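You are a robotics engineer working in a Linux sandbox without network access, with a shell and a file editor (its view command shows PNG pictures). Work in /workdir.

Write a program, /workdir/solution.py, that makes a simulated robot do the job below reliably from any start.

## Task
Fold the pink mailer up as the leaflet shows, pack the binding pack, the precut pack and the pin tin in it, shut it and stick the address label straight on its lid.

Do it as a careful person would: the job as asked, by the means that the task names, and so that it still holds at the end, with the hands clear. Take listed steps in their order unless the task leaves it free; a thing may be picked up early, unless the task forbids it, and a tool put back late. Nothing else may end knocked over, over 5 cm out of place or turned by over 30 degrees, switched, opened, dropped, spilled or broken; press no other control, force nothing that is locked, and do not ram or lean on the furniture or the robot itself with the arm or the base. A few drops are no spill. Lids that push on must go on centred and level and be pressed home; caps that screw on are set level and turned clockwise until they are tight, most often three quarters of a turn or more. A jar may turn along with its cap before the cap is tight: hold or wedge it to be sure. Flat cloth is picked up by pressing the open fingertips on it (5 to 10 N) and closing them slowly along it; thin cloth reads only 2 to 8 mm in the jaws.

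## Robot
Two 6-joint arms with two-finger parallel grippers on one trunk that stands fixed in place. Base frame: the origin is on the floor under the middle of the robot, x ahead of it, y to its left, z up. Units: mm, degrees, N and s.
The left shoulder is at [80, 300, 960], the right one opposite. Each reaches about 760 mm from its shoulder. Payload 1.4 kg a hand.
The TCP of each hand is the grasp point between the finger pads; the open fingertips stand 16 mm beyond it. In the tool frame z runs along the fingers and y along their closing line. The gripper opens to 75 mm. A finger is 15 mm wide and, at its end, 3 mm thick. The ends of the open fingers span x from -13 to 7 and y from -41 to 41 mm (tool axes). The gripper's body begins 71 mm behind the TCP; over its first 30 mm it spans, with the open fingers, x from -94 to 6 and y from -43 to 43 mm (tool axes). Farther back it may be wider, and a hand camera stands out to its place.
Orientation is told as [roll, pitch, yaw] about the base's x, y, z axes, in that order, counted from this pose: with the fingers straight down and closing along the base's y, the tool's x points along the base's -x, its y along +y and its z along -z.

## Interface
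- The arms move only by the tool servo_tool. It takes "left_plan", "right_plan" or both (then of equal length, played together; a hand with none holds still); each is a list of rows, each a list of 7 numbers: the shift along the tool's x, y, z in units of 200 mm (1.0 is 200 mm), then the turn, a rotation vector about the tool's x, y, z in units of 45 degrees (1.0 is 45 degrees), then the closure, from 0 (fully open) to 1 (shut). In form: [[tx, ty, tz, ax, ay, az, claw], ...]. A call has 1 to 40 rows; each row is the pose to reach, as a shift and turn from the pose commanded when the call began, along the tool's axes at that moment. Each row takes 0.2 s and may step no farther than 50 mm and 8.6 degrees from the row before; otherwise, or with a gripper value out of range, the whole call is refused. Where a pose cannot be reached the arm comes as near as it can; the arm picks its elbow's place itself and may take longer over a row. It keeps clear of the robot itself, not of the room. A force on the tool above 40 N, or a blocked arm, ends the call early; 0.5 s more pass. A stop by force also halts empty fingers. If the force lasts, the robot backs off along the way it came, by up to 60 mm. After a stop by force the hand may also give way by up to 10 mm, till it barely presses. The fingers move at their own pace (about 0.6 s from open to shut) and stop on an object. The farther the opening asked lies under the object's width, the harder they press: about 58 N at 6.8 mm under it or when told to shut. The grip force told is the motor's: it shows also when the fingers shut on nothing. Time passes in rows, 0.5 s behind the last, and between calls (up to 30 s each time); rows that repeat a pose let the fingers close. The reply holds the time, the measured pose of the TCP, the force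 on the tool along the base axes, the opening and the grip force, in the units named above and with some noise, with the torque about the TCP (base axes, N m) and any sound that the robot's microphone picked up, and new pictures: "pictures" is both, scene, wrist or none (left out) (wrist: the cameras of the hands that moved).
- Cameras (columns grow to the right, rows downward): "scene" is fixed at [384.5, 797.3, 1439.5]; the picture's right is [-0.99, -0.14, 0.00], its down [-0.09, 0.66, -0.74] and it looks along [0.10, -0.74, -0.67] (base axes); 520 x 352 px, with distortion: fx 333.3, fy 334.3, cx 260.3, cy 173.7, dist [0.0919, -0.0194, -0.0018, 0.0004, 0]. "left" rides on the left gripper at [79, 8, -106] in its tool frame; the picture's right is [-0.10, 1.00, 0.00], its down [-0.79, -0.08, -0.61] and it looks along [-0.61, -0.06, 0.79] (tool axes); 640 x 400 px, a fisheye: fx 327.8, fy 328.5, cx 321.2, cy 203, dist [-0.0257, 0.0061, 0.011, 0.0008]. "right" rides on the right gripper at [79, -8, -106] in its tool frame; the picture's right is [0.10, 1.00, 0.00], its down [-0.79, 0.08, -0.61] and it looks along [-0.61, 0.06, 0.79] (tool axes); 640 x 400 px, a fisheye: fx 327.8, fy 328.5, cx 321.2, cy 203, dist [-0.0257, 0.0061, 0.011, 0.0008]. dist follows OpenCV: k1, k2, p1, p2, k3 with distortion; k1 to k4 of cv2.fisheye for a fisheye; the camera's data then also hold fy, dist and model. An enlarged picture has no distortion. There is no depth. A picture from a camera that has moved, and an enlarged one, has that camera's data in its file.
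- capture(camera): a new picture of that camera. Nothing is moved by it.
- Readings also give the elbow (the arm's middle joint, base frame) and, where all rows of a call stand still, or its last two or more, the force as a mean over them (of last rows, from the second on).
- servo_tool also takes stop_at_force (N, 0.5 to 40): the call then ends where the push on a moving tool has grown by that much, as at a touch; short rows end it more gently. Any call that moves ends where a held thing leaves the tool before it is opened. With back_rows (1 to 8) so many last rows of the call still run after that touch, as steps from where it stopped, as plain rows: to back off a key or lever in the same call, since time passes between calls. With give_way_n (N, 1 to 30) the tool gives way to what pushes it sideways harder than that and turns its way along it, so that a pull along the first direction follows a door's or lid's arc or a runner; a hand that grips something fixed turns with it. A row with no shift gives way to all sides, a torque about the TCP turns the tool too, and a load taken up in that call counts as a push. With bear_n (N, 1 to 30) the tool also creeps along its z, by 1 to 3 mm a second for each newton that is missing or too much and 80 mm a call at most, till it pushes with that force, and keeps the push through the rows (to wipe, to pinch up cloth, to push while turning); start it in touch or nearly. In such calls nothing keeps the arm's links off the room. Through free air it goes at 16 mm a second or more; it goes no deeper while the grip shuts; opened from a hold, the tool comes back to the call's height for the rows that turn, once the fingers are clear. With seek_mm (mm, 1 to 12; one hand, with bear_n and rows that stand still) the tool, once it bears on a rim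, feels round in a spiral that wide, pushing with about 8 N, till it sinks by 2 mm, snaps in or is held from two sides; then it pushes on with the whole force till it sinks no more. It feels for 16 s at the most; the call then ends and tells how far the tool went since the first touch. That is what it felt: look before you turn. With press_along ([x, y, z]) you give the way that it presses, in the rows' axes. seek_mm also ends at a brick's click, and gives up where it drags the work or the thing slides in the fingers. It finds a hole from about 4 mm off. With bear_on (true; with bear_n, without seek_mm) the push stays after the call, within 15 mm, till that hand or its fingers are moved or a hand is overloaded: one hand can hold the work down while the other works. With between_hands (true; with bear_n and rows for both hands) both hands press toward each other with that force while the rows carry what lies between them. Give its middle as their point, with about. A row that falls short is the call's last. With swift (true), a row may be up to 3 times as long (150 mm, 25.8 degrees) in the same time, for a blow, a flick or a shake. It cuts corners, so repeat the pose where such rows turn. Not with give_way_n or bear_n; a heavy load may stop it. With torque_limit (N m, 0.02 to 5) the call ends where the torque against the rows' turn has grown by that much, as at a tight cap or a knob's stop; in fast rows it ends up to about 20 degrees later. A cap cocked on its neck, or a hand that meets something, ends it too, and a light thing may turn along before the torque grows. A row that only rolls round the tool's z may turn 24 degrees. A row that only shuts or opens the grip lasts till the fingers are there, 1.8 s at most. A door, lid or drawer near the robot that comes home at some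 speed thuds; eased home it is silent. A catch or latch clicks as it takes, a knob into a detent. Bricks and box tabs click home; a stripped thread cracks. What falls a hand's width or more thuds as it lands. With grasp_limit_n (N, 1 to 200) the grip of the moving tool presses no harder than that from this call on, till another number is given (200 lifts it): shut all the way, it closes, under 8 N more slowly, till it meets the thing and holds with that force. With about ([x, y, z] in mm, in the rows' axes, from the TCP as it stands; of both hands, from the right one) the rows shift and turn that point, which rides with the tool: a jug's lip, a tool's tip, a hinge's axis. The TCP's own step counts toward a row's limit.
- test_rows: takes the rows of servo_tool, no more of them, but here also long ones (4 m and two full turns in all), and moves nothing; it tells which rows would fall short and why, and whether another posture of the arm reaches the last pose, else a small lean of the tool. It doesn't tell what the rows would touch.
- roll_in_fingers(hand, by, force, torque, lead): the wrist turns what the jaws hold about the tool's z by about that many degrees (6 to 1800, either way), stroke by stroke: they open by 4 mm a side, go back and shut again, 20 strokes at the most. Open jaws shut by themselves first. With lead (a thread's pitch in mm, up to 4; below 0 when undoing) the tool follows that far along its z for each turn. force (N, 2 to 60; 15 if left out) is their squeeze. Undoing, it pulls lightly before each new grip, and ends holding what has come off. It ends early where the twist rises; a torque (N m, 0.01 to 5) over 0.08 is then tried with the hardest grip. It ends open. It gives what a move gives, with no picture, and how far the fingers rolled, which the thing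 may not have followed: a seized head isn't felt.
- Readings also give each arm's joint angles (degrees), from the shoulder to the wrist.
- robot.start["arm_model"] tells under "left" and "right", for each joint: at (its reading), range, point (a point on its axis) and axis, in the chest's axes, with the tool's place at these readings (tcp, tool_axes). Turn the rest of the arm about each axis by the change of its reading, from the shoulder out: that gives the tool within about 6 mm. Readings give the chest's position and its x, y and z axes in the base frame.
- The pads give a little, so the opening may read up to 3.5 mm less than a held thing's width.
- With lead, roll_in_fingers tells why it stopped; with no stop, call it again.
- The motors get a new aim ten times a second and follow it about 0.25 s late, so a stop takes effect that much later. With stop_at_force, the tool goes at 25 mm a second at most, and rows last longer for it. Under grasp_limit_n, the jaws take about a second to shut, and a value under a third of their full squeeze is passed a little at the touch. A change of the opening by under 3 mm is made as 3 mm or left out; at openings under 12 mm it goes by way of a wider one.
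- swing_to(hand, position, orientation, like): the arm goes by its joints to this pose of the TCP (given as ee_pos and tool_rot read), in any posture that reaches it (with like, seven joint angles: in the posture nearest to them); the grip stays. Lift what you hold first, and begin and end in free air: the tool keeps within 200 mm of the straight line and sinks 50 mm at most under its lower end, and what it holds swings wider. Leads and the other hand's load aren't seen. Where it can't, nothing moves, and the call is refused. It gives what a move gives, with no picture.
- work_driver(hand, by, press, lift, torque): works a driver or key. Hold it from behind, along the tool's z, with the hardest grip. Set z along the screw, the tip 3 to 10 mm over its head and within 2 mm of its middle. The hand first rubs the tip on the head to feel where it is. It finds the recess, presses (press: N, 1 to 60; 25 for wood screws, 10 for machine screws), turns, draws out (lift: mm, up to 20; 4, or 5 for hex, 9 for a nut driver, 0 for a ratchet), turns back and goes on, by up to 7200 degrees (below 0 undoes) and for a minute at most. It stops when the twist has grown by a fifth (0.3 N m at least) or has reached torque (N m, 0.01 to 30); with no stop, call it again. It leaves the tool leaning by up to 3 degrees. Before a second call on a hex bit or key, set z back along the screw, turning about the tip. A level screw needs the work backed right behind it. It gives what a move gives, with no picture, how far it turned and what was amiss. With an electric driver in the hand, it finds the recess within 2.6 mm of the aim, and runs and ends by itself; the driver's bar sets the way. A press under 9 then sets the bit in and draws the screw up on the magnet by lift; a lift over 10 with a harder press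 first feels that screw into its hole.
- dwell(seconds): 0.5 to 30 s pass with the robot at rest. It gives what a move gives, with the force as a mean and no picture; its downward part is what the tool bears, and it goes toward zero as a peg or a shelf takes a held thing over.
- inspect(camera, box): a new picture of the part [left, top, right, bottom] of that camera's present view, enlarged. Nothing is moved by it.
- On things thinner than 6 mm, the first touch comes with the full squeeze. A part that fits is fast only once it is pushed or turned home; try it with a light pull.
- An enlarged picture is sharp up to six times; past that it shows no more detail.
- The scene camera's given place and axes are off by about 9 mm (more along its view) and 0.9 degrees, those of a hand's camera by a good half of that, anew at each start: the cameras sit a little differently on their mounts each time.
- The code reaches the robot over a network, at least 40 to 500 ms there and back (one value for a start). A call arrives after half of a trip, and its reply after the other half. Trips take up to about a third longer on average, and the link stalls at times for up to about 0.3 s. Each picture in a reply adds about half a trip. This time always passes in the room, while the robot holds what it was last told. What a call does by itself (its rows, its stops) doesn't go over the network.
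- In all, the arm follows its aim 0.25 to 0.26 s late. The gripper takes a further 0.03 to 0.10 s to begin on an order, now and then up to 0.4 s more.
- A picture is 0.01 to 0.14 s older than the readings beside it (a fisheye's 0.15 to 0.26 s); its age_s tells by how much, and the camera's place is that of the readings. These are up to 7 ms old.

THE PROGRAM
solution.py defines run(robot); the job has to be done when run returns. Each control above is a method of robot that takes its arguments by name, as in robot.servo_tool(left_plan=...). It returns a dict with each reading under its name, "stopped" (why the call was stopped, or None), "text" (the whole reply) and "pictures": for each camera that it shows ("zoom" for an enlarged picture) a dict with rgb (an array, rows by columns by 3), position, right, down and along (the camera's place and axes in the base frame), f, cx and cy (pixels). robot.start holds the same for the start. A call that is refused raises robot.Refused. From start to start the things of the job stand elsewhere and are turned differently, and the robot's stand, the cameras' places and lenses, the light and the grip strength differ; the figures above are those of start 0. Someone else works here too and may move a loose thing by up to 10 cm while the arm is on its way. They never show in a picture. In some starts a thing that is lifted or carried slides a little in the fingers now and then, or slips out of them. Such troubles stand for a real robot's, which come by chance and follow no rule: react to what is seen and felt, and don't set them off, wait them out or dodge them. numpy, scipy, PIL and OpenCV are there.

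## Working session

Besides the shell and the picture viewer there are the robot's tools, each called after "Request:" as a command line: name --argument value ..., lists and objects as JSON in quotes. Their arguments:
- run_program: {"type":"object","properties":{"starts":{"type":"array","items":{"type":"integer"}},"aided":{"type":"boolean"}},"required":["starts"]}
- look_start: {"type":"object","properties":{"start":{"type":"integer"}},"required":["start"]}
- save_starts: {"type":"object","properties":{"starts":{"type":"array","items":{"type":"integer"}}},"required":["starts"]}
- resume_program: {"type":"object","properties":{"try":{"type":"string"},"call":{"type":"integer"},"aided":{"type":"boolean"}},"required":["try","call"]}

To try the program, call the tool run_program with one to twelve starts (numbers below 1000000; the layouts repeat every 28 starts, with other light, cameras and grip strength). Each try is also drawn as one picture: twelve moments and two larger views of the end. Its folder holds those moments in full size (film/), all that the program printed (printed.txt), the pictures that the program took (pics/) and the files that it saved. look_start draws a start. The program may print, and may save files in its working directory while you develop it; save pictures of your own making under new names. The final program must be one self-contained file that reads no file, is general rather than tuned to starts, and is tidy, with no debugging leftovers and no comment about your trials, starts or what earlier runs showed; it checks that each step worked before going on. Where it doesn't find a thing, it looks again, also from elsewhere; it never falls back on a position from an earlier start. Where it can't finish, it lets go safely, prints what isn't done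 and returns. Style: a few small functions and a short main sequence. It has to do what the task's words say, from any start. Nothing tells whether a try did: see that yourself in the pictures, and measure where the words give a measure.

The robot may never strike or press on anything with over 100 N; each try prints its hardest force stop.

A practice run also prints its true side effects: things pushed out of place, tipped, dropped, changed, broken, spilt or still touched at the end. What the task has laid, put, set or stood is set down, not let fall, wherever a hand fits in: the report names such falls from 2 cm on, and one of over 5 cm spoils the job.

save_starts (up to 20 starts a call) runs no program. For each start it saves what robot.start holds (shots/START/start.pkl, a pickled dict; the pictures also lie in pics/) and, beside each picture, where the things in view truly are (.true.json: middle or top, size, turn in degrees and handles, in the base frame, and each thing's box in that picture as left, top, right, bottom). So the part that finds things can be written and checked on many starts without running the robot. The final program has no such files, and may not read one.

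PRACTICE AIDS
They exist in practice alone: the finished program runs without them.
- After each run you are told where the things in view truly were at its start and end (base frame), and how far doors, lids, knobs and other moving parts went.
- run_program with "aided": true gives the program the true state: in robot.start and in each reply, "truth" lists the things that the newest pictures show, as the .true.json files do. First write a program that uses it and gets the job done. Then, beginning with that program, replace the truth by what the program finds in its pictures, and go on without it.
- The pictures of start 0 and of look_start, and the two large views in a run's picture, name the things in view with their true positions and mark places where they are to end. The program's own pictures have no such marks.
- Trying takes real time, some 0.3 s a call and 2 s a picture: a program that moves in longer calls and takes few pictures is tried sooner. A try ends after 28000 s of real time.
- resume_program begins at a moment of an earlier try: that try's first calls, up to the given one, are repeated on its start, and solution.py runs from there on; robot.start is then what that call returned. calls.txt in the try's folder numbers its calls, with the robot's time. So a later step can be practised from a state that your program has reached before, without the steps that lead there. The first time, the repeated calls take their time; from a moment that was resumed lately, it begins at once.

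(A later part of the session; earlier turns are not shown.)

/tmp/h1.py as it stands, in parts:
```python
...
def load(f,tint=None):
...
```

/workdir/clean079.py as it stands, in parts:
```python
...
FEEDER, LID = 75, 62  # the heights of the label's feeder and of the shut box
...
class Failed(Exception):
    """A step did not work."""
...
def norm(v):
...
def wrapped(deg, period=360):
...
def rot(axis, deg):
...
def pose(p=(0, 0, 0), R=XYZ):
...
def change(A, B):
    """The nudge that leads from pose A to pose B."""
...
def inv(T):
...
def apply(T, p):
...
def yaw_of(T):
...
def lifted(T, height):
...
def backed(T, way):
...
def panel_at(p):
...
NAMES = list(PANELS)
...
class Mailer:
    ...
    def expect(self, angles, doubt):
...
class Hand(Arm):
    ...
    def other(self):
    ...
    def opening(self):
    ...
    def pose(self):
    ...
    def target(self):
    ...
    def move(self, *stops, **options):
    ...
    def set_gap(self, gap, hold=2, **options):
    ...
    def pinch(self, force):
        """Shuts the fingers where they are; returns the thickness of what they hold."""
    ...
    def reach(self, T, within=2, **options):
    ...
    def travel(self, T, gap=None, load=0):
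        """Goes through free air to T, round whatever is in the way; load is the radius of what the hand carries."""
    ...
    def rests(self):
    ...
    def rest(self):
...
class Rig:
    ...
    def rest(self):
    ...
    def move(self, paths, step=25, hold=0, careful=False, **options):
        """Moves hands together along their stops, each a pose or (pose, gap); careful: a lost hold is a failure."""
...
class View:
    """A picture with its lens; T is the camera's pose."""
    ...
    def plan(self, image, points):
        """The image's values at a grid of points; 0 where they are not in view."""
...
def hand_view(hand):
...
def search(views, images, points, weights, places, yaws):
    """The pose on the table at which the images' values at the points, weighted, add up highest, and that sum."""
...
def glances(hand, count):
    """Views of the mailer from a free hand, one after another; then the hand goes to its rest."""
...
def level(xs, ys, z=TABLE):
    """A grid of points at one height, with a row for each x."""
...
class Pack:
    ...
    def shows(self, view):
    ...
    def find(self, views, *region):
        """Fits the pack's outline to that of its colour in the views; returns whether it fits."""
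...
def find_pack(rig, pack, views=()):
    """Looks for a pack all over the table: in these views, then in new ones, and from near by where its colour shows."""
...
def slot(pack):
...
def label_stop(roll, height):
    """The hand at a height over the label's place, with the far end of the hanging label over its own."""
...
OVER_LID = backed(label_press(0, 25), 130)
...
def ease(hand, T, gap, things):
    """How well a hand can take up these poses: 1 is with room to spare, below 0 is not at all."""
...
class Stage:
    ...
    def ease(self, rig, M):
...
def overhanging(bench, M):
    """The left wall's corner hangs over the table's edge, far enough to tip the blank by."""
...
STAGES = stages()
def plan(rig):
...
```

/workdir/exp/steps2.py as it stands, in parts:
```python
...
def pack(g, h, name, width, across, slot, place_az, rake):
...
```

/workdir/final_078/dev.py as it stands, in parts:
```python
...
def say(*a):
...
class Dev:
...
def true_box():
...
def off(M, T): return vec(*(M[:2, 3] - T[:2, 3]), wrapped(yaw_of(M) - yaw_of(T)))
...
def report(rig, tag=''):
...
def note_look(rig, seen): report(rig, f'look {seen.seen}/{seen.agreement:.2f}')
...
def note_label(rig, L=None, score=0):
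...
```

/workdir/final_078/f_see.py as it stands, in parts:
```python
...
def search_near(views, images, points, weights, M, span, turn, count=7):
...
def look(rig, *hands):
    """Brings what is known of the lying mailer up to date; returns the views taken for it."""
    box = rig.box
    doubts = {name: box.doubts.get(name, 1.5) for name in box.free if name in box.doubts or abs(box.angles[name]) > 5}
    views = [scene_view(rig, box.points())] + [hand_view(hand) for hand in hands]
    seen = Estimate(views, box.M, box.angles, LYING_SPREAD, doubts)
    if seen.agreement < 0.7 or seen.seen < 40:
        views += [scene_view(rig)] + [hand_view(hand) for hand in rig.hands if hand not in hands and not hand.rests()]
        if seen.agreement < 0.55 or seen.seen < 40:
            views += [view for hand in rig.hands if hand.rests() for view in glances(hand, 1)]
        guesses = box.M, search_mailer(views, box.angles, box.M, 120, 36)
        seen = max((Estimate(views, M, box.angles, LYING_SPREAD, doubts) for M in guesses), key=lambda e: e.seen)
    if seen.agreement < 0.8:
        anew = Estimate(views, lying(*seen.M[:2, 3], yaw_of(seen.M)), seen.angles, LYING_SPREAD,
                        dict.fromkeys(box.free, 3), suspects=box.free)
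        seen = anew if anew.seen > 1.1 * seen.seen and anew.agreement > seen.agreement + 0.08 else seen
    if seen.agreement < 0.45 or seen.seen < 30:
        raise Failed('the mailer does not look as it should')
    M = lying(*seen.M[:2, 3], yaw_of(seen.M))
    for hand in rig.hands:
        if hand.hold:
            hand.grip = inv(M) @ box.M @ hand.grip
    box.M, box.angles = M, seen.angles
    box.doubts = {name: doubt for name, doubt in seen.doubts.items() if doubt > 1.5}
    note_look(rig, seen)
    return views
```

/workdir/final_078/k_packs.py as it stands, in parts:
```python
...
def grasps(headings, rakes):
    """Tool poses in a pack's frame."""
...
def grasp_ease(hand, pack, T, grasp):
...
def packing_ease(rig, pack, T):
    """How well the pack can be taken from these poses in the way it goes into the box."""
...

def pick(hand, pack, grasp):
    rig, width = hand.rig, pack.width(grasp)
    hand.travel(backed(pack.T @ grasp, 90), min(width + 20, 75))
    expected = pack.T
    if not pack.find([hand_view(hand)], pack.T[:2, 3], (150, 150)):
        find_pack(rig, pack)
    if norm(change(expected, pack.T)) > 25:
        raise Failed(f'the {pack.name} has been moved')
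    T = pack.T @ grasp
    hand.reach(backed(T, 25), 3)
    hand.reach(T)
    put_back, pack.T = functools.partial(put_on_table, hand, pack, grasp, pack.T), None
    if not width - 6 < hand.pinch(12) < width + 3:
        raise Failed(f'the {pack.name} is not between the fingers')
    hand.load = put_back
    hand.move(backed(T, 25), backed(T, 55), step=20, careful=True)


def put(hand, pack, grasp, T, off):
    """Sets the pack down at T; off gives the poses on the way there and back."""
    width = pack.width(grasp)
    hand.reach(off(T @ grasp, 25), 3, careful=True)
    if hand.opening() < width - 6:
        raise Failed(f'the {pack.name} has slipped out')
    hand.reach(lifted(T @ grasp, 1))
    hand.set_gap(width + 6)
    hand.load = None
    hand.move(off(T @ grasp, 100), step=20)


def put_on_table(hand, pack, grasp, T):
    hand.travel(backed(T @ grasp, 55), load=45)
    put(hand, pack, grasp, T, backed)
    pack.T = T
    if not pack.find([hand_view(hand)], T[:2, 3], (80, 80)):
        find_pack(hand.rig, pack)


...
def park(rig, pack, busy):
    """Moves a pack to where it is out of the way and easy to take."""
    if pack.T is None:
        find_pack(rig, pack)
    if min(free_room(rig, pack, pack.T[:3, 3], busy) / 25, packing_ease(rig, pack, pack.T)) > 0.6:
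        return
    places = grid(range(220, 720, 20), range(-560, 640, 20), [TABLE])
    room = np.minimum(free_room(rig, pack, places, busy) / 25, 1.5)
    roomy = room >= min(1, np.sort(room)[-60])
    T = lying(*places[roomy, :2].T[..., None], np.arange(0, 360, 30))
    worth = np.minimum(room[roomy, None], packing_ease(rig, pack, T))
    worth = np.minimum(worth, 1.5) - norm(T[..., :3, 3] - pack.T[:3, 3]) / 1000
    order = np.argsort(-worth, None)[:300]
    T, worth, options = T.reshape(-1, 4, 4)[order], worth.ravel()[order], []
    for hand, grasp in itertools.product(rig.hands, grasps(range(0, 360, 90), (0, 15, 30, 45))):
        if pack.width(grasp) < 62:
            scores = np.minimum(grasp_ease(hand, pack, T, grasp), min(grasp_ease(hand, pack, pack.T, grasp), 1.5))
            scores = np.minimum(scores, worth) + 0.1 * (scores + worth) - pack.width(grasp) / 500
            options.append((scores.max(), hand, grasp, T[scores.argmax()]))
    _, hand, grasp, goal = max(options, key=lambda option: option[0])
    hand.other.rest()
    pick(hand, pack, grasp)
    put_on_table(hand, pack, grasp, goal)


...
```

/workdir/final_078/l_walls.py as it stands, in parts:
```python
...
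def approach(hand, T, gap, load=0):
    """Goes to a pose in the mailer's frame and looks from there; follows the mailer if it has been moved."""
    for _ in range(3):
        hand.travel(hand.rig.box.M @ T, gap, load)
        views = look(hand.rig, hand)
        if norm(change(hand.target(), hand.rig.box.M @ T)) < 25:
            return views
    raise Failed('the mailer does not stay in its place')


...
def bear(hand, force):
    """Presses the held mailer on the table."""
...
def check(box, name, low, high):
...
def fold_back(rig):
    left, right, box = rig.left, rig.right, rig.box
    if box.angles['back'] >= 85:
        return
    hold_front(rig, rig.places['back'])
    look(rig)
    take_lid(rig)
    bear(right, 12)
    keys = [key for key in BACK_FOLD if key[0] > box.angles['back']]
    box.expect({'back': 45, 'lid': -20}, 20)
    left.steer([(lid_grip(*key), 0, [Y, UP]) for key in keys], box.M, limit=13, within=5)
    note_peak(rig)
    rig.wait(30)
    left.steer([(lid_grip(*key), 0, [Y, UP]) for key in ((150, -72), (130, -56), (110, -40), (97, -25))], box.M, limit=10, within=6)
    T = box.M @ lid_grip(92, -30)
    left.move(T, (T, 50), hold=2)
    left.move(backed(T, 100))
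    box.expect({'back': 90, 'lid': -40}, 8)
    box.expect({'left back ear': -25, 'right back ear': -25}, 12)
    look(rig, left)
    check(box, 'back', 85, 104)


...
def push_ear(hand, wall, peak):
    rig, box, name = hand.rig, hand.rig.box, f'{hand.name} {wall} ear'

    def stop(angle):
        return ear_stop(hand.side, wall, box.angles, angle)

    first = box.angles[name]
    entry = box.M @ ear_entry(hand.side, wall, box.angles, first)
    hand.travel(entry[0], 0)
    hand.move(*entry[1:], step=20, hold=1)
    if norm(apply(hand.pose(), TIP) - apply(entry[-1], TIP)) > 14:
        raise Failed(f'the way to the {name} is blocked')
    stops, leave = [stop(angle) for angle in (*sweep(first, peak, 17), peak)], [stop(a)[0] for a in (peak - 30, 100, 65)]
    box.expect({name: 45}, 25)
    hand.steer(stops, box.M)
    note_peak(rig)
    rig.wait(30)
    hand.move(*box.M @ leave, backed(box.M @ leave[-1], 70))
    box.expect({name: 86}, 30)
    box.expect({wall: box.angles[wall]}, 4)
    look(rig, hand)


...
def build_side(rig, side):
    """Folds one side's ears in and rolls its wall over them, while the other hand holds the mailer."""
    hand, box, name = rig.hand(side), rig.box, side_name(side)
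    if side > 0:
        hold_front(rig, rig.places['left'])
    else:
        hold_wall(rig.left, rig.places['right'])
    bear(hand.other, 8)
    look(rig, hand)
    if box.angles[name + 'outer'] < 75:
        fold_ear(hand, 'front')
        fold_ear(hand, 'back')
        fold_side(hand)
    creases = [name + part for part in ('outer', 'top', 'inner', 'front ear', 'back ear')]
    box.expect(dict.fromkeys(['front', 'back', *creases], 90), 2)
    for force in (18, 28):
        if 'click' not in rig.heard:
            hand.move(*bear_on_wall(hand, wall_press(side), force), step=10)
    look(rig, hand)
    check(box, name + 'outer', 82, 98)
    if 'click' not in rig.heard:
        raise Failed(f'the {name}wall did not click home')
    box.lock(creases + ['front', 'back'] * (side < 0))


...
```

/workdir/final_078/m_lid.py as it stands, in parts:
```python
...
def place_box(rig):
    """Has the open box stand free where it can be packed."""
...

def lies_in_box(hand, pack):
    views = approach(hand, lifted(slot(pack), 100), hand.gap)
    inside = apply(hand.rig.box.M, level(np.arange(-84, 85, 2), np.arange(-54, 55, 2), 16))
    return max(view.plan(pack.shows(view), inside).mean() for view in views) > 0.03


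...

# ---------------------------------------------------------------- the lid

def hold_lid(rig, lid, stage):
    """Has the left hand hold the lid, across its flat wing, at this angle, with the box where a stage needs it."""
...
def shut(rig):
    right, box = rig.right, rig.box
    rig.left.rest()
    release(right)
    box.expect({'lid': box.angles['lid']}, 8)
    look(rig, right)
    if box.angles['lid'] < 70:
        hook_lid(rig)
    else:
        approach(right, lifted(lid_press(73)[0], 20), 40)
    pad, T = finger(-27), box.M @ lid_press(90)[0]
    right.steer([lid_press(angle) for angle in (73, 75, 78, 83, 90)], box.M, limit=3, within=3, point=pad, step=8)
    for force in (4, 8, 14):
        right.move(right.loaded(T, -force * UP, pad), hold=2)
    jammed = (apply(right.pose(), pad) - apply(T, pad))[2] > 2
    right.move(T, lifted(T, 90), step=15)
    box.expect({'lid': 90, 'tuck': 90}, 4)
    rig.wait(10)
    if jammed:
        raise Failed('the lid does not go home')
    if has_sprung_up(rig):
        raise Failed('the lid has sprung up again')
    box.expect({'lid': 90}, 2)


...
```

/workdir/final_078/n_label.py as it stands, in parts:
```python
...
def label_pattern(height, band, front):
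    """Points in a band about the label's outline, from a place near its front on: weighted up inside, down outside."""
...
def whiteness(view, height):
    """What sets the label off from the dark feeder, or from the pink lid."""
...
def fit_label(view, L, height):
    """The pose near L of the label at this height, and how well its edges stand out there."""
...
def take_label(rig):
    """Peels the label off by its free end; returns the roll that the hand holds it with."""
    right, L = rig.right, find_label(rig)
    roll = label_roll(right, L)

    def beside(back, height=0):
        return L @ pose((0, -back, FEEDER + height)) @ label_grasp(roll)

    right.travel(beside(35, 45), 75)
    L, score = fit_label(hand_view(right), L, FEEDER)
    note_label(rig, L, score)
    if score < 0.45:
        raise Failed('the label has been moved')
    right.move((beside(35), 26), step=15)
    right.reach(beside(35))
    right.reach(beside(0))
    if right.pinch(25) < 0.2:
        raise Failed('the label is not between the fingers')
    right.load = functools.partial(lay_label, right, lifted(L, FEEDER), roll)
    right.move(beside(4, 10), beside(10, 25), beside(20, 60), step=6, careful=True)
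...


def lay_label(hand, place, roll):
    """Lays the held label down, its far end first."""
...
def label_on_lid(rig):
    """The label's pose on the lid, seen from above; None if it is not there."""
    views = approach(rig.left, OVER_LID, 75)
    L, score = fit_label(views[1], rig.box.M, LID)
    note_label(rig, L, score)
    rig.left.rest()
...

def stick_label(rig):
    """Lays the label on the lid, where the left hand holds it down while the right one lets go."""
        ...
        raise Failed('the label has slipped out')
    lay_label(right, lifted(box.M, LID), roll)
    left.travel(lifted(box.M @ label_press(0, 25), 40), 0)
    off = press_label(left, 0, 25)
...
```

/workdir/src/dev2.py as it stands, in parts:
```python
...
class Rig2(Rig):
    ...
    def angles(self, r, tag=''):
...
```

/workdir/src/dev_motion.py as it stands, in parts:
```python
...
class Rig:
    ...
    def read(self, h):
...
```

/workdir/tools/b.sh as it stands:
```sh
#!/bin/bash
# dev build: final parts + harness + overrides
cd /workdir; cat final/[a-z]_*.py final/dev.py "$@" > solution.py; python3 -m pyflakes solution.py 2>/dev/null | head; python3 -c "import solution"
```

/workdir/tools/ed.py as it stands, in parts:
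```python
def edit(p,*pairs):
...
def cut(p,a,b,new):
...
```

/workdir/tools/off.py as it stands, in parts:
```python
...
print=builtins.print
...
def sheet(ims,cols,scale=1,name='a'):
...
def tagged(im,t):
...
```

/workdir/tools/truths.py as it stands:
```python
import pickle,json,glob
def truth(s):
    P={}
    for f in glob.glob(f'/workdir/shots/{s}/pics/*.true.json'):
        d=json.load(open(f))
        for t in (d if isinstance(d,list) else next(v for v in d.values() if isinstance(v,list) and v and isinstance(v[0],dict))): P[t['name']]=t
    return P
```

```bash
cd /workdir && cat > /tmp/ed17.py <<'EOF'
exec(open('tools/ed.py').read())
edit('f_see.py',
'''    """Brings what is known of the lying mailer up to date; returns the views taken for it."""''',
'''    """Brings what is known of the lying mailer up to date, with the scene camera and these hands' cameras."""''',
'''for hand in rig.hands if hand.rests() for view in glances(hand, 1)]''',
'''for hand in rig.hands if hand.rests() and not hand.load for view in glances(hand, 1)]''',
'''    note_look(rig, seen)
    return views
''','''    note_look(rig, seen)


def look_from(hand, load=0):
    """Looks from where a free hand stands; if too little shows, takes the arm aside for a look, and back."""
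    T, gap = hand.target(), hand.gap
    try:
        look(hand.rig, hand)
    except Failed:
        hand.travel(hand.home, gap, load)
        look(hand.rig)
        hand.travel(T, gap, load)
''')
edit('l_walls.py',
'''        views = look(hand.rig, hand)
''','''        look_from(hand, load)
''','''            return views
''','''            return
''','''    look(rig, left)
    check(box, 'back', 85, 104)''','''    look_from(left)
    check(box, 'back', 85, 104)''',
'''    box.expect({wall: box.angles[wall]}, 4)
    look(rig, hand)''','''    box.expect({wall: box.angles[wall]}, 4)
    look_from(hand)''',
'''        look(rig, hand)
        check(box, creases[0], 80, 100)''','''        look_from(hand)
        check(box, creases[0], 80, 100)''',
'''    bear(hand.other, 8)
    look(rig, hand)''','''    bear(hand.other, 8)
    look_from(hand)''',
'''    look(rig, hand)
    check(box, name + 'outer', 82, 98)''','''    look_from(hand)
    check(box, name + 'outer', 82, 98)''')
edit('m_lid.py','''    look(rig, hand)
''','''    look_from(hand)
''','''    look(rig, right)
''','''    look_from(right)
''')
cut('m_lid.py','def lies_in_box','\n\n# ---------------------------------------------------------------- the lid','''def view_into_box(hand, pack):
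    approach(hand, lifted(slot(pack), 100), 75)
    return hand_view(hand)


def stow(rig, pack):
    """Sets a pack down in its slot in the box; one that has slipped out and fallen in is first taken up again."""
    hand, box = rig.hand(pack.side), rig.box
    place_box(rig)
    hand.other.rest()
    if pack.T is None:
        find_pack(rig, pack, [view_into_box(hand, pack)])
    fallen_in = NAMES[panel_at(apply(inv(box.M), pack.T[:3, 3]))] == 'floor'
    if not fallen_in and packing_ease(rig, pack, pack.T) < 0.2:
        park(rig, pack, box.points())
        hand.other.rest()
    grasp = max(grasps(pack.across, [pack.rake]), key=lambda G: grasp_ease(hand, pack, pack.T, G))
    pick(hand, pack, grasp, lifted if fallen_in else backed)
    approach(hand, lifted(slot(pack), 95), 0, 45)
    put(hand, pack, grasp, box.M @ slot(pack) @ inv(grasp), lifted)
    view = view_into_box(hand, pack)
    if view.plan(pack.shows(view), apply(box.M, level(range(-84, 85, 2), range(-54, 55, 2), 16))).mean() < 0.03:
        raise Failed(f'the {pack.name} is not in the box')
''')
cut('k_packs.py','def pick(','def put(','''def pick(hand, pack, grasp, off=backed):
    """Takes the pack up; off gives the poses on the way there and back."""
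    width, expected = pack.width(grasp), pack.T
    above = off(expected @ grasp, 90), min(width + 20, 75)
    hand.travel(*above)
    if not pack.find([hand_view(hand)], expected[:2, 3], (150, 150)):
        find_pack(hand.rig, pack)
        hand.travel(*above)
    if norm(change(expected, pack.T)) > 25:
        raise Failed(f'the {pack.name} has been moved')
    T = pack.T @ grasp
    hand.reach(off(T, 70), 3)
    hand.reach(off(T, 25), 3)
    hand.reach(T)
    put_back, pack.T = functools.partial(put_down, hand, pack, grasp, pack.T, off), None
    if not width - 6 < hand.pinch(12) < width + 3:
        raise Failed(f'the {pack.name} is not between the fingers')
    hand.load = put_back
    hand.move(off(T, 25), off(T, 80), step=20, careful=True)


''')
edit('k_packs.py','''def put_on_table(hand, pack, grasp, T):
    hand.travel(backed(T @ grasp, 55), load=45)
    put(hand, pack, grasp, T, backed)
''','''def put_down(hand, pack, grasp, T, off=backed):
    """Carries the pack to T, sets it down and sees how it lies."""
    hand.travel(off(T @ grasp, 80), load=45)
    put(hand, pack, grasp, T, off)
''','put_on_table(hand, pack, grasp, goal)','put_down(hand, pack, grasp, goal)')
edit('n_label.py','''    L, score = fit_label(hand_view(right), L, FEEDER)
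    note_label(rig, L, score)
    if score < 0.45:
''','''    seen, score = fit_label(hand_view(right), L, FEEDER)
    note_label(rig, seen, score)
    if score < 0.45 or norm(change(L, seen)) > 14:
''','''    views = approach(rig.left, OVER_LID, 75)
    L, score = fit_label(views[1], rig.box.M, LID)
''','''    approach(rig.left, OVER_LID, 75)
    L, score = fit_label(hand_view(rig.left), rig.box.M, LID)
''','''def stick_label(rig):''','''def label_lead(rig, roll):
    """How far beyond its place the held label hangs, seen from the side just before its far end meets the lid."""
    rig.right.reach(lifted(rig.box.M, LID) @ label_stop(roll, 55))
    view, L, hung = hand_view(rig.left), rig.box.M, pose((0, 4.5, LID + 38), rot(X, -37))
    for band, span in ((9, 15), (4.5, 4), (4.5, 1)):
        points, weights = label_pattern(0, band, 15)
        L, score = search_near([view], [whiteness(view, LID)], apply(hung, points), weights, L, span, 0)
    note_label(rig, L, score)
    return change(rig.box.M, L)[1] if score > 0.4 else 0


def stick_label(rig):''','''    lay_label(right, lifted(box.M, LID), roll)
''','''    lay_label(right, box.M @ pose((0, -label_lead(rig, roll), LID)), roll)
''')
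EOF
python3 /tmp/ed17.py && cat tools/ed.py && tools/b.sh exp/f0.py; ls runs/079_start112/pics | grep png | sort -n | awk -F_ '$1>150 && $1<700' | tr '\n' ' '; cat runs/079_start112/printed.txt
```

```text
def edit(p,*pairs):
    p='/workdir/final/'+p; s=open(p).read()
    for a,b in zip(pairs[::2],pairs[1::2]):
        assert s.count(a)==1,(p,a,s.count(a))
        s=s.replace(a,b)
    open(p,'w').write(s)
def cut(p,a,b,new):
    p='/workdir/final/'+p; s=open(p).read()
    i=s.index(a); j=s.index(b,i+1) if b else len(s)
    open(p,'w').write(s[:i]+new+s[j:])
155_right.png 159_right.png 165_right.png 168_scene.png 172_right.png 180_right.png 197_right.png 204_left.png 220_left.png 224_left.png 242_left.png 243_zoom.png 244_zoom.png 262_zoom.png 287_zoom.png 301_zoom.png 315_zoom.png 330_zoom.png 343_zoom.png 356_zoom.png 369_zoom.png 383_zoom.png 407_zoom.png 408_zoom.png 409_zoom.png 423_zoom.png 437_zoom.png 451_zoom.png 465_zoom.png 479_zoom.png 492_zoom.png 506_zoom.png 519_zoom.png 534_zoom.png 556_zoom.png 557_zoom.png 558_zoom.png 571_zoom.png 584_zoom.png 599_zoom.png 611_zoom.png 624_zoom.png 639_zoom.png 651_zoom.png 660_zoom.png 662_left.png 664_right.png 673_zoom.png 675_right.png 689_zoom.png 691_left.png 693_right.png the blank could not be dragged to the edge of the table
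the blank could not be dragged to the edge of the table
The mailer is packed, shut and labelled.
```

```bash
cd /workdir && cat > /tmp/v4.py <<'EOF'
exec(open('/workdir/tools/off.py').read())
d=sys.argv[1]; ims=[]
pts=level(np.arange(750,200,-1.5),np.arange(400,-350,-1.5))
for f in sys.argv[2:]:
    f=glob.glob(f'runs/{d}/pics/{f}_*.png')[0]; p=json.load(open(f[:-4]+'.json')); p['rgb']=np.array(Image.open(f).convert('RGB'))
    v=View(p); im=v.plan(v.rgb,pts); ims.append(tagged(cv2.resize(im,None,fx=.75,fy=.75),os.path.basename(f)))
sheet(ims,4)
EOF
python3 /tmp/v4.py 079_start112 244 262 287 301 315 330 343 356 369 383 408 423 437 534 557 651
```

```text
(no output)
```

View /workdir/view/a.png

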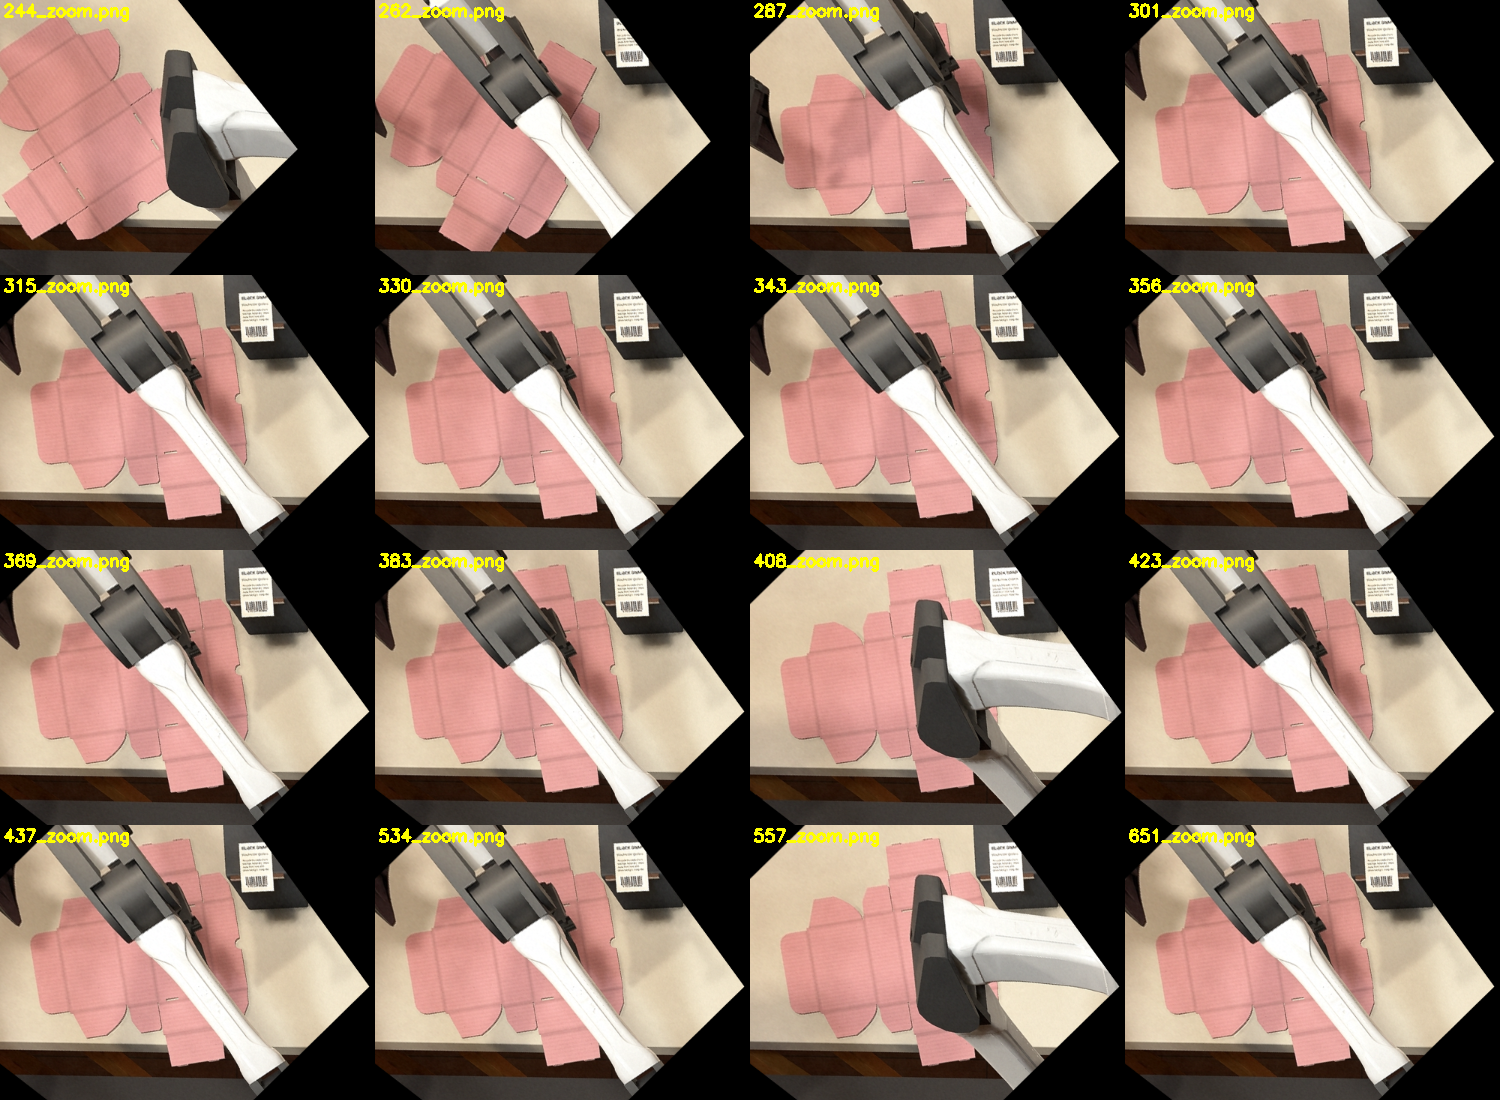

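```bash
cd /workdir && cat > exp/f30.py <<'EOF'
_put2 = put
DROPS = {}
SHIFT = {}
def put(hand, pack, grasp, T, off):
    if off is lifted and DROPS.get(pack.name, 0) < 1 and pack.name in SHIFT:
        DROPS[pack.name] = 1
        hand.move(hand.rig.box.M @ pose(SHIFT[pack.name]) @ inv(hand.rig.box.M) @ hand.target(), hold=2)
        hand.set_gap(74); hand.set_gap(0); hand_view(hand); t = Dev.truth[pack.name]
        say(f'[{Dev.n}] test drop', pack.name, apply(inv(true_box()[0]), t['centre']), wrapped(t['yaw'] - yaw_of(true_box()[0])), t['tilt'])
        raise Failed('test drop')
    _put2(hand, pack, grasp, T, off)
_pick = pick
def pick(hand, pack, grasp, off=backed):
    try: _pick(hand, pack, grasp, off)
    finally:
        if off is lifted:
            t = Dev.truth[pack.name]; say(f'[{Dev.n}] re-pick', pack.name, hand.opening(), apply(inv(true_box()[0]), t['centre']), t['tilt']); report(hand.rig)
_over = overhanging
_dragp = drag_path
def drag_path(rig, goal, packs):
    if goal is rig.places.get('front') and len(packs):
        st = STAGES['front']; say('   drag', change(goal, rig.box.M)[[0, 1, 5]], 'ease', np.round([st.ease(rig, goal), st.ease(rig, rig.box.M)], 2).tolist(), 'over', np.round([overhanging(rig.bench, goal), overhanging(rig.bench, rig.box.M)], 2).tolist())
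    return _dragp(rig, goal, packs)
TRIES = 4
EOF
cat > exp/f31.py <<'EOF'
SHIFT = {'binding pack': (0, 0, 0), 'precut pack': (-4, 6, 0), 'pin tin': (0, -6, 0)}
EOF
tools/b.sh exp/f30.py exp/f31.py; grep "== 8 " runs/077_start31/out.txt; cat runs/077_start31/states.txt | cut -c1-20 | tr '\n' ' '
```

```text
== 8 build the right wall done: call 588 t=1211 cpu=39 mem=214
108 237.6 71.4 540.0 146 333.0 66.7 539.9 146 333.0 66.7 539.9 167 382.7 545.4 419. 207 455.8 454.1 488. 321 681.5 67.8 539.8 403 832.3 424.6 219. 490 1011.7 414.6 141 588 1211.3 440.5 196 623 1284.0 65.7 539. 657 1341.4 401.3 15. 685 1385.8 371.3 104 726 1478.2 401.9 148 772 1599.0 424.0 151 777 1613.8 475.3 49. 820 1702.8 436.6 120 899 1840.6 67.8 539. 956 1939.6 464.3 -33 977 1987.1 405.3 -48 981 1996.0 67.8 540. 
```

Request:
resume_program --try "077_start31" --call 588 --aided true

```text
start 31: the program ran to its end; ended at 2201 s after 525 calls; force stops 0; side effects: swap binding was dropped, not set down; swap squares was dropped, not set down; swap pins was dropped, not set down; binding pack was let fall 9 cm into its place; precut pack was let fall 10 cm into its place; pin tin was let fall 5 cm into its place; picture: runs/080_start31/film.png
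truly, at the start (base frame, mm): pink mailer middle [418.0, 45.0, 741.0], turned -67.0 degrees; binding pack middle [386.0, -327.0, 748.0], turned -99.0 degrees; pink mailer inside top [422.0, 47.0, 742.0], turned -67.0 degrees; precut pack middle [388.0, 339.0, 748.0], turned -50.0 degrees; pin tin middle [493.0, 286.0, 748.0], turned -81.0 degrees; address label middle [609.0, -232.0, 815.0], turned -79.0 degrees; pink mailer left wall top middle [357.0, 191.0, 741.0], turned to 0.0 degrees (shut 90.0, open 0.0); pink mailer left outer wall middle [370.0, 160.0, 741.0], turned to -0.0 degrees (shut 90.0, open 0.0); pink mailer left inner wall middle [344.0, 221.0, 741.0], turned to 0.0 degrees (shut 90.0, open 0.0); pink mailer left front ear middle [292.0, 119.0, 741.0], turned to -0.0 degrees (shut 90.0, open 0.0); pink mailer left back ear middle [454.0, 187.0, 741.0], turned to 0.0 degrees (shut 90.0, open 0.0); pink mailer right front ear middle [382.0, -97.0, 741.0], turned to -0.0 degrees (shut 90.0, open 0.0); pink mailer front wall middle [336.0, 10.0, 741.0], turned to 0.0 degrees (shut 90.0, open 0.0); pink mailer back wall middle [501.0, 80.0, 741.0], turned to -0.0 degrees (shut 90.0, open 0.0); pink mailer left lid wing middle [541.0, 215.0, 741.0], turned to 0.0 degrees (shut 90.0, open 0.0); pink mailer right outer wall middle [466.0, -70.0, 741.0], turned to -0.0 degrees (shut 90.0, open 0.0)
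truly, at the end (base frame, mm): pink mailer middle [436.0, -51.0, 741.0], turned -77.0 degrees; binding pack middle [437.0, -53.0, 750.0], turned -168.0 degrees; pink mailer inside top [440.0, -50.0, 742.0], turned -77.0 degrees; precut pack middle [427.0, 6.0, 750.0], turned -78.0 degrees; pin tin middle [446.0, -93.0, 750.0], turned -168.0 degrees; address label middle [609.0, -232.0, 815.0], turned -79.0 degrees; cone pin middle [410.0, -575.0, 784.0], turned -90.0 degrees; cone pin middle [455.0, -575.0, 784.0], turned -90.0 degrees
truly, parts that move: pink mailer left wall top turns from 90 (shut) to 0 (open) degrees: 0 at the start, -14 to 103.7 on the way, 88.8 at the end; pink mailer left outer wall turns from 90 (shut) to 0 (open) degrees: -0 at the start, -9.1 to 90.4 on the way, 89.6 at the end; pink mailer left inner wall turns from 90 (shut) to 0 (open) degrees: 0 at the start, -14.3 to 106.7 on the way, 90.7 at the end; pink mailer left front ear turns from 90 (shut) to 0 (open) degrees: -0 at the start, -2.7 to 149.3 on the way, 90.1 at the end; pink mailer left back ear turns from 90 (shut) to 0 (open) degrees: 0 at the start, -79.8 to 142.9 on the way, 90 at the end; pink mailer right front ear turns from 90 (shut) to 0 (open) degrees: -0 at the start, -1.4 to 146.8 on the way, 89.5 at the end; pink mailer front wall turns from 90 (shut) to 0 (open) degrees: 0 at the start, 0 to 138.7 on the way, 89.5 at the end; pink mailer back wall turns from 90 (shut) to 0 (open) degrees: -0 at the start, -1.1 to 142.9 on the way, 89.3 at the end
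```

```bash
cd /workdir && cut -c1-230 runs/080_start31/out.txt
```

```text
resumed (0, -77, '/workdir/runs/077_start31/state588.pkl')
[589] look 110/0.89 true [ 439  105  741 -102    0] off [-1.5 -6.6 -1.6] lid=-38
[613] look 239/0.94 true [388  59 741 -71   0] off [-2.7 -4.9 -1.1] lid=-38
   [615] *** {'heard': 'thud'}
[618] test drop binding pack [ 7.3  2.8 10. ] -91.0 0
   [618] !!! test drop ['stow:2003', 'put:2495']
[627] look 167/0.96 true [388  59 741 -71   0] off [-3.7 -4.9 -1.2] lid=-38
[628] look 167/0.95 true [388  59 741 -71   0] off [-3.7 -4.8 -1.3] lid=-38
[633] look 221/0.91 true [388  59 741 -71   0] off [-2.6 -4.6 -1.1] lid=-38
[647] re-pick binding pack 39.0 [ 6.6  0.9 86. ] 1
[647]  true [388  59 741 -71   0] off [-2.6 -4.6 -1.1] lid=-39
[652] look 236/0.94 true [388  59 741 -71   0] off [-2.7 -4.9 -1.1] lid=-39
[658] put binding pack right [391  47  17] true [392.0, 53.0, 750.0] 0 in box [ 7.   1.8 10. ]
[663] look 218/0.93 true [388  59 741 -71   0] off [-2.7 -4.8 -1.1] lid=-39
== 9 pack the binding pack done: call 665 t=1351 cpu=2 mem=130
[666] look 125/0.91 true [388  59 741 -71   0] off [-3.7 -4.8 -1.3] lid=-39
[685] look 185/0.82 true [388  59 741 -71   0] off [-4.4 -5.5 -1.4] lid=-39
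[690] test drop pin tin [48.7 -3.  10. ] -92.0 0
   [690] !!! test drop ['stow:2003', 'put:2495']
[699] look 165/0.96 true [388  59 741 -71   0] off [-3.6 -4.9 -1.3] lid=-39
[700] look 171/0.98 true [388  59 741 -71   0] off [-3.7 -4.8 -1.2] lid=-39
[706] look 207/0.86 true [388  59 741 -71   0] off [-4.  -5.1 -1.3] lid=-39
[722] re-pick pin tin 59.5 [44.6 -1.9 85. ] 1
[722]  true [386  58 741 -72   0] off [-2.  -4.1 -0.3] lid=-39
[727] look 189/0.83 true [386  58 741 -72   0] off [-3.2 -4.3 -0.8] lid=-39
[733] put pin tin left [400   4  17] true [402.0, 16.0, 750.0] 0 in box [44.9  2.2 10. ]
[738] look 208/0.86 true [386  58 741 -72   0] off [-3.4 -4.6 -0.8] lid=-39
== 10 pack the pin tin done: call 740 t=1472 cpu=3 mem=132
[741] look 146/0.97 true [386  58 741 -72   0] off [-3.3 -4.2 -0.9] lid=-39
[757] look 242/0.89 true [386  58 741 -72   0] off [-2.9 -4.9 -0.9] lid=-39
   [759] *** {'heard': 'thud'}
[762] test drop precut pack [-54.8   6.2  10. ] 1.0 0
   [762] !!! test drop ['stow:2003', 'put:2495']
[771] look 170/0.98 true [386  58 741 -72   0] off [-3.  -4.4 -0.8] lid=-39
[772] look 167/0.97 true [386  58 741 -72   0] off [-3.  -4.4 -0.8] lid=-39
[778] look 252/0.88 true [386  58 741 -72   0] off [-3.2 -5.  -1. ] lid=-39
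[793] re-pick precut pack 50.6 [-57.9   3.   90. ] 1
[793]  true [387  59 741 -72   0] off [-4.2 -6.  -1. ] lid=-39
[798] look 239/0.84 true [387  59 741 -72   0] off [-3.1 -5.2 -1.9] lid=-39
[804] put precut pack left [372  98  16] true [372.0, 115.0, 750.0] 0 in box [-57.9   3.   10. ]
[809] look 242/0.86 true [387  59 741 -72   0] off [-3.1 -4.8 -1.9] lid=-39
== 11 pack the precut pack done: call 811 t=1584 cpu=4 mem=135
[812] look 128/0.97 true [387  59 741 -72   0] off [-3.4 -3.8 -1.8] lid=-39
[817] look 279/0.86 true [387  59 741 -72   0] off [-2.  -4.1 -1.6] lid=-39
[830] look 157/0.86 true [388  59 741 -72   0] off [-3.7 -4.4 -1.6] lid=-39
[841] look 112/0.77 true [387  54 741 -73   0] off [-3.  -2.5 -0.4] lid=14
[857] peek wrap_flap true [387  53 741 -73   0] off [-3.  -1.5 -0.4] lid=15 tuck=112(45)
[862] look 50/0.76 true [387  53 741 -73   0] off [-1.3 -4.8 -0.5] lid=14 tuck=68
== 12 fold the tuck done: call 862 t=1698 cpu=7 mem=136
[869] look 69/0.73 true [390  47 741 -73   0] off [-3.6 -4.7 -0.8] lid=-8 tuck=68
[883] peek wrap_flap true [390  47 742 -72   0] off [-3.6 -4.7 -1.8] lid=-8 tuck=68 rw=150(45)
[888] look 108/0.78 true [390  48 741 -73   0] off [-3.5 -5.2 -0.7] lid=-8 tuck=68 rw=91
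== 13 fold the right wing done: call 888 t=1766 cpu=9 mem=136
== 14 make room for the left wing done: call 893 t=1781 cpu=9 mem=136
[894] look 74/0.84 true [432 -49 742 -76   0] off [-5.3 -4.7 -1.2] lid=-8 tuck=68 rw=91
[899] look 184/0.82 true [433 -49 742 -76   0] off [-5.9 -4.3 -1.2] lid=-8 tuck=68 rw=91
[911] look 83/0.74 true [433 -50 741 -76   0] off [-5.  -4.9 -1.1] lid=-8 tuck=68 rw=91
[927] peek wrap_flap true [434 -51 741 -77   0] off [-6.  -3.9 -0.1] lw=155(45) lid=-8 tuck=68 rw=91
[935] look 259/0.80 true [435 -51 741 -77   0] off [-5.7 -4.6 -0.8] lw=92(89) lid=-8 tuck=68 rw=91
== 15 fold the left wing done: call 935 t=1868 cpu=12 mem=157
[942] look 278/0.94 true [435 -51 741 -77   0] off [-5.4 -5.  -0.8] lw=92 lid=-8 tuck=68 rw=91
[948] look 129/0.76 true [435 -51 741 -77   0] off [-4.7 -5.1 -1.1] lw=92 lid=-8 tuck=68 rw=91
[957] look 119/0.79 true [435 -51 741 -77   0] off [-3.9 -5.4 -0.9] lw=92 lid=-8 tuck=68 rw=91
[979] peek hook_lid true [435 -51 741 -77   0] off [-3.9 -5.4 -0.9] lw=92 lid=71(45) tuck=121(69) rw=91
   [1001] !!! the lid does not go home ['shut:2110']
[1012] look 115/0.93 true [436 -51 741 -77   0] off [-6.  -5.3 -1.2] lw=92 lid=80(92) tuck=98(90) rw=91
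[1015] look 124/1.00 true [436 -51 741 -77   0] off [-5.6 -4.3 -1. ] lw=92 lid=80 tuck=98(87) rw=91
[1021] look 228/0.95 true [436 -51 741 -77   0] off [-5.5 -4.4 -1.1] lw=92 lid=80 tuck=98(90) rw=91
   [1037] !!! the lid does not go home ['shut:2110']
[1046] look 115/0.94 true [436 -51 741 -77   0] off [-5.9 -5.2 -1.2] lw=92 lid=80(91) tuck=97(90) rw=91
[1049] look 125/0.99 true [436 -51 741 -77   0] off [-5.3 -4.4 -1. ] lw=92 lid=80 tuck=97(87) rw=91
[1055] look 229/0.97 true [436 -51 741 -77   0] off [-5.5 -4.1 -1.1] lw=92 lid=80 tuck=97(90) rw=91
   [1071] !!! the lid does not go home ['shut:2110']
[1080] look 115/0.93 true [436 -51 741 -77   0] off [-5.9 -5.2 -1.2] lw=92 lid=80(91) tuck=97(90) rw=91
[1083] look 126/1.00 true [436 -51 741 -77   0] off [-5.3 -4.4 -0.9] lw=92 lid=80 tuck=97(87) rw=91
[1089] look 227/0.96 true [436 -51 741 -77   0] off [-5.5 -4.4 -1.1] lw=92 lid=80 tuck=97(90) rw=91
   [1105] !!! the lid does not go home ['shut:2110']
== FAILED in shut the lid at call 1113: Failed('shut failed 4 times') ['attempt:2308']
```

```bash
cd /workdir; python3 - <<'EOF'
import glob,re,numpy as np
np.set_printoptions(precision=1,suppress=True,linewidth=200)
D={}
for f in sorted(glob.glob('/workdir/runs/07*/out.txt')):
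    for l in open(f):
        m=re.search(r'put (\w+) \w+ \w+ \[.*?\] true \[.*?\] (\S+) in box \[(.*?)\]',l)
        if m:
            p=np.array(m[3].split(),float)
            if abs(p[0])<80 and abs(p[1])<50 and p[2]>9: D.setdefault(m[1],[]).append(p)
for k,v in D.items():
    v=np.array(v); print(k,len(v),v.mean(0),v.std(0),v.min(0),v.max(0))
EOF
cat tools/rigs.py; cat > exp/f32.py <<'EOF'
def run(robot):
    robot.dwell(seconds=2)
EOF
tools/b.sh exp/f32.py
```

```text
binding 43 [ 7.2  5.6 10. ] [1.2 2.5 0. ] [ 4.4  0.6 10. ] [ 9.2 12.2 10. ]
pin 45 [50.1  1.8 10. ] [2.7 1.3 0. ] [43.9 -2.6 10. ] [57.5  3.8 10. ]
precut 45 [-47.3   2.4  10. ] [1.4 1.2 0. ] [-50.9  -0.2  10. ] [-44.4   5.   10. ]
exec(open('/workdir/tools/off.py').read())
def planned():
    """start -> rig just after planning, from the newest run that has it"""
    out={}
    for d in sorted(glob.glob('/workdir/runs/0[6-9]*_start*')+glob.glob('/workdir/runs/1*_start*')):
        run=int(d.split('/')[-1][:3]); st=int(d.split('start')[1])
        if run<67 or not os.path.exists(d+'/out.txt'): continue
        for line in open(d+'/out.txt'):
            if line.startswith('== 1 '): out[st]=(run,int(line.split('call ')[1].split()[0]))
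    return {st:state(run,st,n)[0] for st,(run,n) in sorted(out.items())}
def ez(rig,M,pairs):
    out=[]; things=cKDTree(rig.bench.points())
    for pair in pairs:
        poses=[(h,M@T) for h,T in zip(rig.hands,pair) if T is not None]
        s=[]
        for h,T in poses:
            q,m=h.solve(T); _,room,st=h.room(q,30,things); s.append(f'{h.name[0]}{m:.0f}/{min(st,99):.0f}'+(f'/t{room:.0f}' if room<20 else ''))
        if len(poses)==2: s.append(f'g{arm_gap(*(h.shapes(h.solve(T)[0]) for h,T in poses)):.0f}')
        out.append(' '.join(s))
    return ' | '.join(out)
def top(rig,Ms=(),angles=FLAT):
    im=np.full((300,480,3),40,np.uint8)
    dots(im,apply(rig.bench.frame,grid([0],np.arange(-600,rig.bench.end,5),[0])),(200,200,200))
    dots(im,apply(rig.bench.frame,grid(np.arange(0,600,5),[rig.bench.end],[0])),(120,120,120))
    dots(im,rig.bench.feet,(0,200,200))
    for p in rig.loose_packs(): dots(im,p.points(),(255,255,0))
    dots(im,apply(rig.box.M,RIM[::2]),(120,80,80))
    for M,c in zip(Ms,((255,100,100),(100,255,100),(100,100,255),(255,100,255),(255,255,255))): dots(im,apply(M,placed(folded(angles),RIM_PANEL,RIM)[::2]),c)
    return im
```

Request:
resume_program --try "070_start17" --call 650 --aided true

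```text
start 17: the program ran to its end; ended at 1329 s after 1 calls; force stops 0; side effects: none; picture: runs/081_start17/film.png
truly, at the start (base frame, mm): pink mailer middle [456.0, 154.0, 741.0], turned -102.0 degrees; binding pack middle [488.0, -304.0, 748.0], turned 107.0 degrees; pink mailer inside top [460.0, 153.0, 742.0], turned -102.0 degrees; precut pack middle [680.0, 253.0, 750.0], turned -51.0 degrees; pin tin middle [621.0, 365.0, 748.0], turned 104.0 degrees; address label middle [702.0, -219.0, 815.0], turned -57.0 degrees; pink mailer right inner wall middle [415.0, -32.0, 741.0], turned to 0.0 degrees (shut 90.0, open 0.0); pink mailer right wall top middle [422.0, 0.0, 741.0], turned to 0.0 degrees (shut 90.0, open 0.0); pink mailer right front ear middle [345.0, 59.0, 741.0], turned to -0.0 degrees (shut 90.0, open 0.0); pink mailer right outer wall middle [429.0, 32.0, 741.0], turned to -0.0 degrees (shut 90.0, open 0.0); pink mailer front wall middle [369.0, 173.0, 741.0], turned to 0.0 degrees (shut 90.0, open 0.0); pink mailer left front ear middle [395.0, 287.0, 741.0], turned to -0.0 degrees (shut 90.0, open 0.0); pink mailer right back ear middle [517.0, 21.0, 741.0], turned to 0.0 degrees (shut 90.0, open 0.0); pink mailer left outer wall middle [482.0, 276.0, 741.0], turned to -0.0 degrees (shut 90.0, open 0.0); pink mailer left wall top middle [490.0, 308.0, 741.0], turned to 0.0 degrees (shut 90.0, open 0.0); pink mailer right lid wing middle [608.0, 10.0, 741.0], turned to 0.0 degrees (shut 90.0, open 0.0)
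truly, at the end (base frame, mm): pink mailer middle [430.0, -53.0, 741.0], turned -78.0 degrees; binding pack middle [433.0, -57.0, 750.0], turned 12.0 degrees; pink mailer inside top [434.0, -53.0, 742.0], turned -78.0 degrees; precut pack middle [418.0, 596.0, 748.0], turned -118.0 degrees; pin tin middle [468.0, 490.0, 748.0], turned 119.0 degrees; address label middle [702.0, -219.0, 815.0], turned -57.0 degrees
truly, parts that move: pink mailer right inner wall turns from 90 (shut) to 0 (open) degrees: 0 at the start, 0 to 105.1 on the way, 92.6 at the end; pink mailer right wall top turns from 90 (shut) to 0 (open) degrees: 0 at the start, 0 to 104 on the way, 87.8 at the end; pink mailer right front ear turns from 90 (shut) to 0 (open) degrees: -0 at the start, -1.2 to 152.2 on the way, 89.5 at the end; pink mailer right outer wall turns from 90 (shut) to 0 (open) degrees: -0 at the start, -0 to 90.4 on the way, 89.6 at the end; pink mailer front wall turns from 90 (shut) to 0 (open) degrees: 0 at the start, 0 to 139.1 on the way, 89.1 at the end; pink mailer left front ear turns from 90 (shut) to 0 (open) degrees: -0 at the start, -3.3 to 146.9 on the way, 89.5 at the end; pink mailer right back ear turns from 90 (shut) to 0 (open) degrees: 0 at the start, -79.7 to 141.6 on the way, 89.5 at the end; pink mailer left outer wall turns from 90 (shut) to 0 (open) degrees: -0 at the start, -9.1 to 90.4 on the way, 89.6 at the end
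```

```bash
cd /workdir; grep -n "capture\|inspect" runs/079_start117/calls.txt | wc -l; ls runs/079_start117/pics/*.png | wc -l; python3 - <<'EOF'
import glob,os
L=[l.split() for l in open('/workdir/runs/079_start117/calls.txt')]
ns=[int(l[0]) for l in L if l[-1] in('capture','inspect')]
fs=sorted(glob.glob('/workdir/runs/079_start117/pics/*.png'),key=lambda f:int(os.path.basename(f).split('_')[0]))
m={os.path.basename(f):n for f,n in zip(fs[-len(ns):],ns)}
a,b=m['681_left.png'],m['700_zoom.png']
for l in L[a-4:b+1]: print(*l)
EOF
```

```text
145
148
622 1408.8 s servo_tool
623 1409.9 s swing_to
624 1411.5 s servo_tool
625 1412.0 s capture
626 1414.0 s servo_tool
627 1415.6 s servo_tool
628 1417.0 s servo_tool
629 1420.8 s servo_tool
630 1422.5 s servo_tool
631 1430.7 s servo_tool
632 1437.4 s servo_tool
633 1438.7 s swing_to
634 1440.2 s servo_tool
635 1442.1 s servo_tool
636 1444.1 s servo_tool
637 1445.3 s swing_to
638 1447.3 s servo_tool
639 1448.7 s servo_tool
640 1449.8 s swing_to
641 1455.2 s servo_tool
642 1456.3 s swing_to
643 1456.8 s inspect
644 1457.6 s inspect
```

```bash
cd /workdir && cat > exp/f32.py <<'EOF'
def run(robot):
    def show(r, tag):
        t = [t for t in r.get('truth') or [] if 'precut' in t['name'] or t['name'] == 'pink mailer']
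        say(tag, r.get('left_ee_pos'), r.get('left_tool_rot'), r.get('left_finger_gap'), r.get('left_grip_force'), r.get('left_wrist_force'), r.get('stopped'), [(x['name'], x['centre'], x['yaw'], x['tilt']) for x in t])
    show(robot.start, 'start')
    show(robot.capture(camera='left'), 'left')
    show(robot.capture(camera='scene'), 'scene')
    show(robot.dwell(seconds=10), 'dwell')
    show(robot.capture(camera='left'), 'left')
EOF
tools/b.sh exp/f32.py
```

```text
(no output)
```

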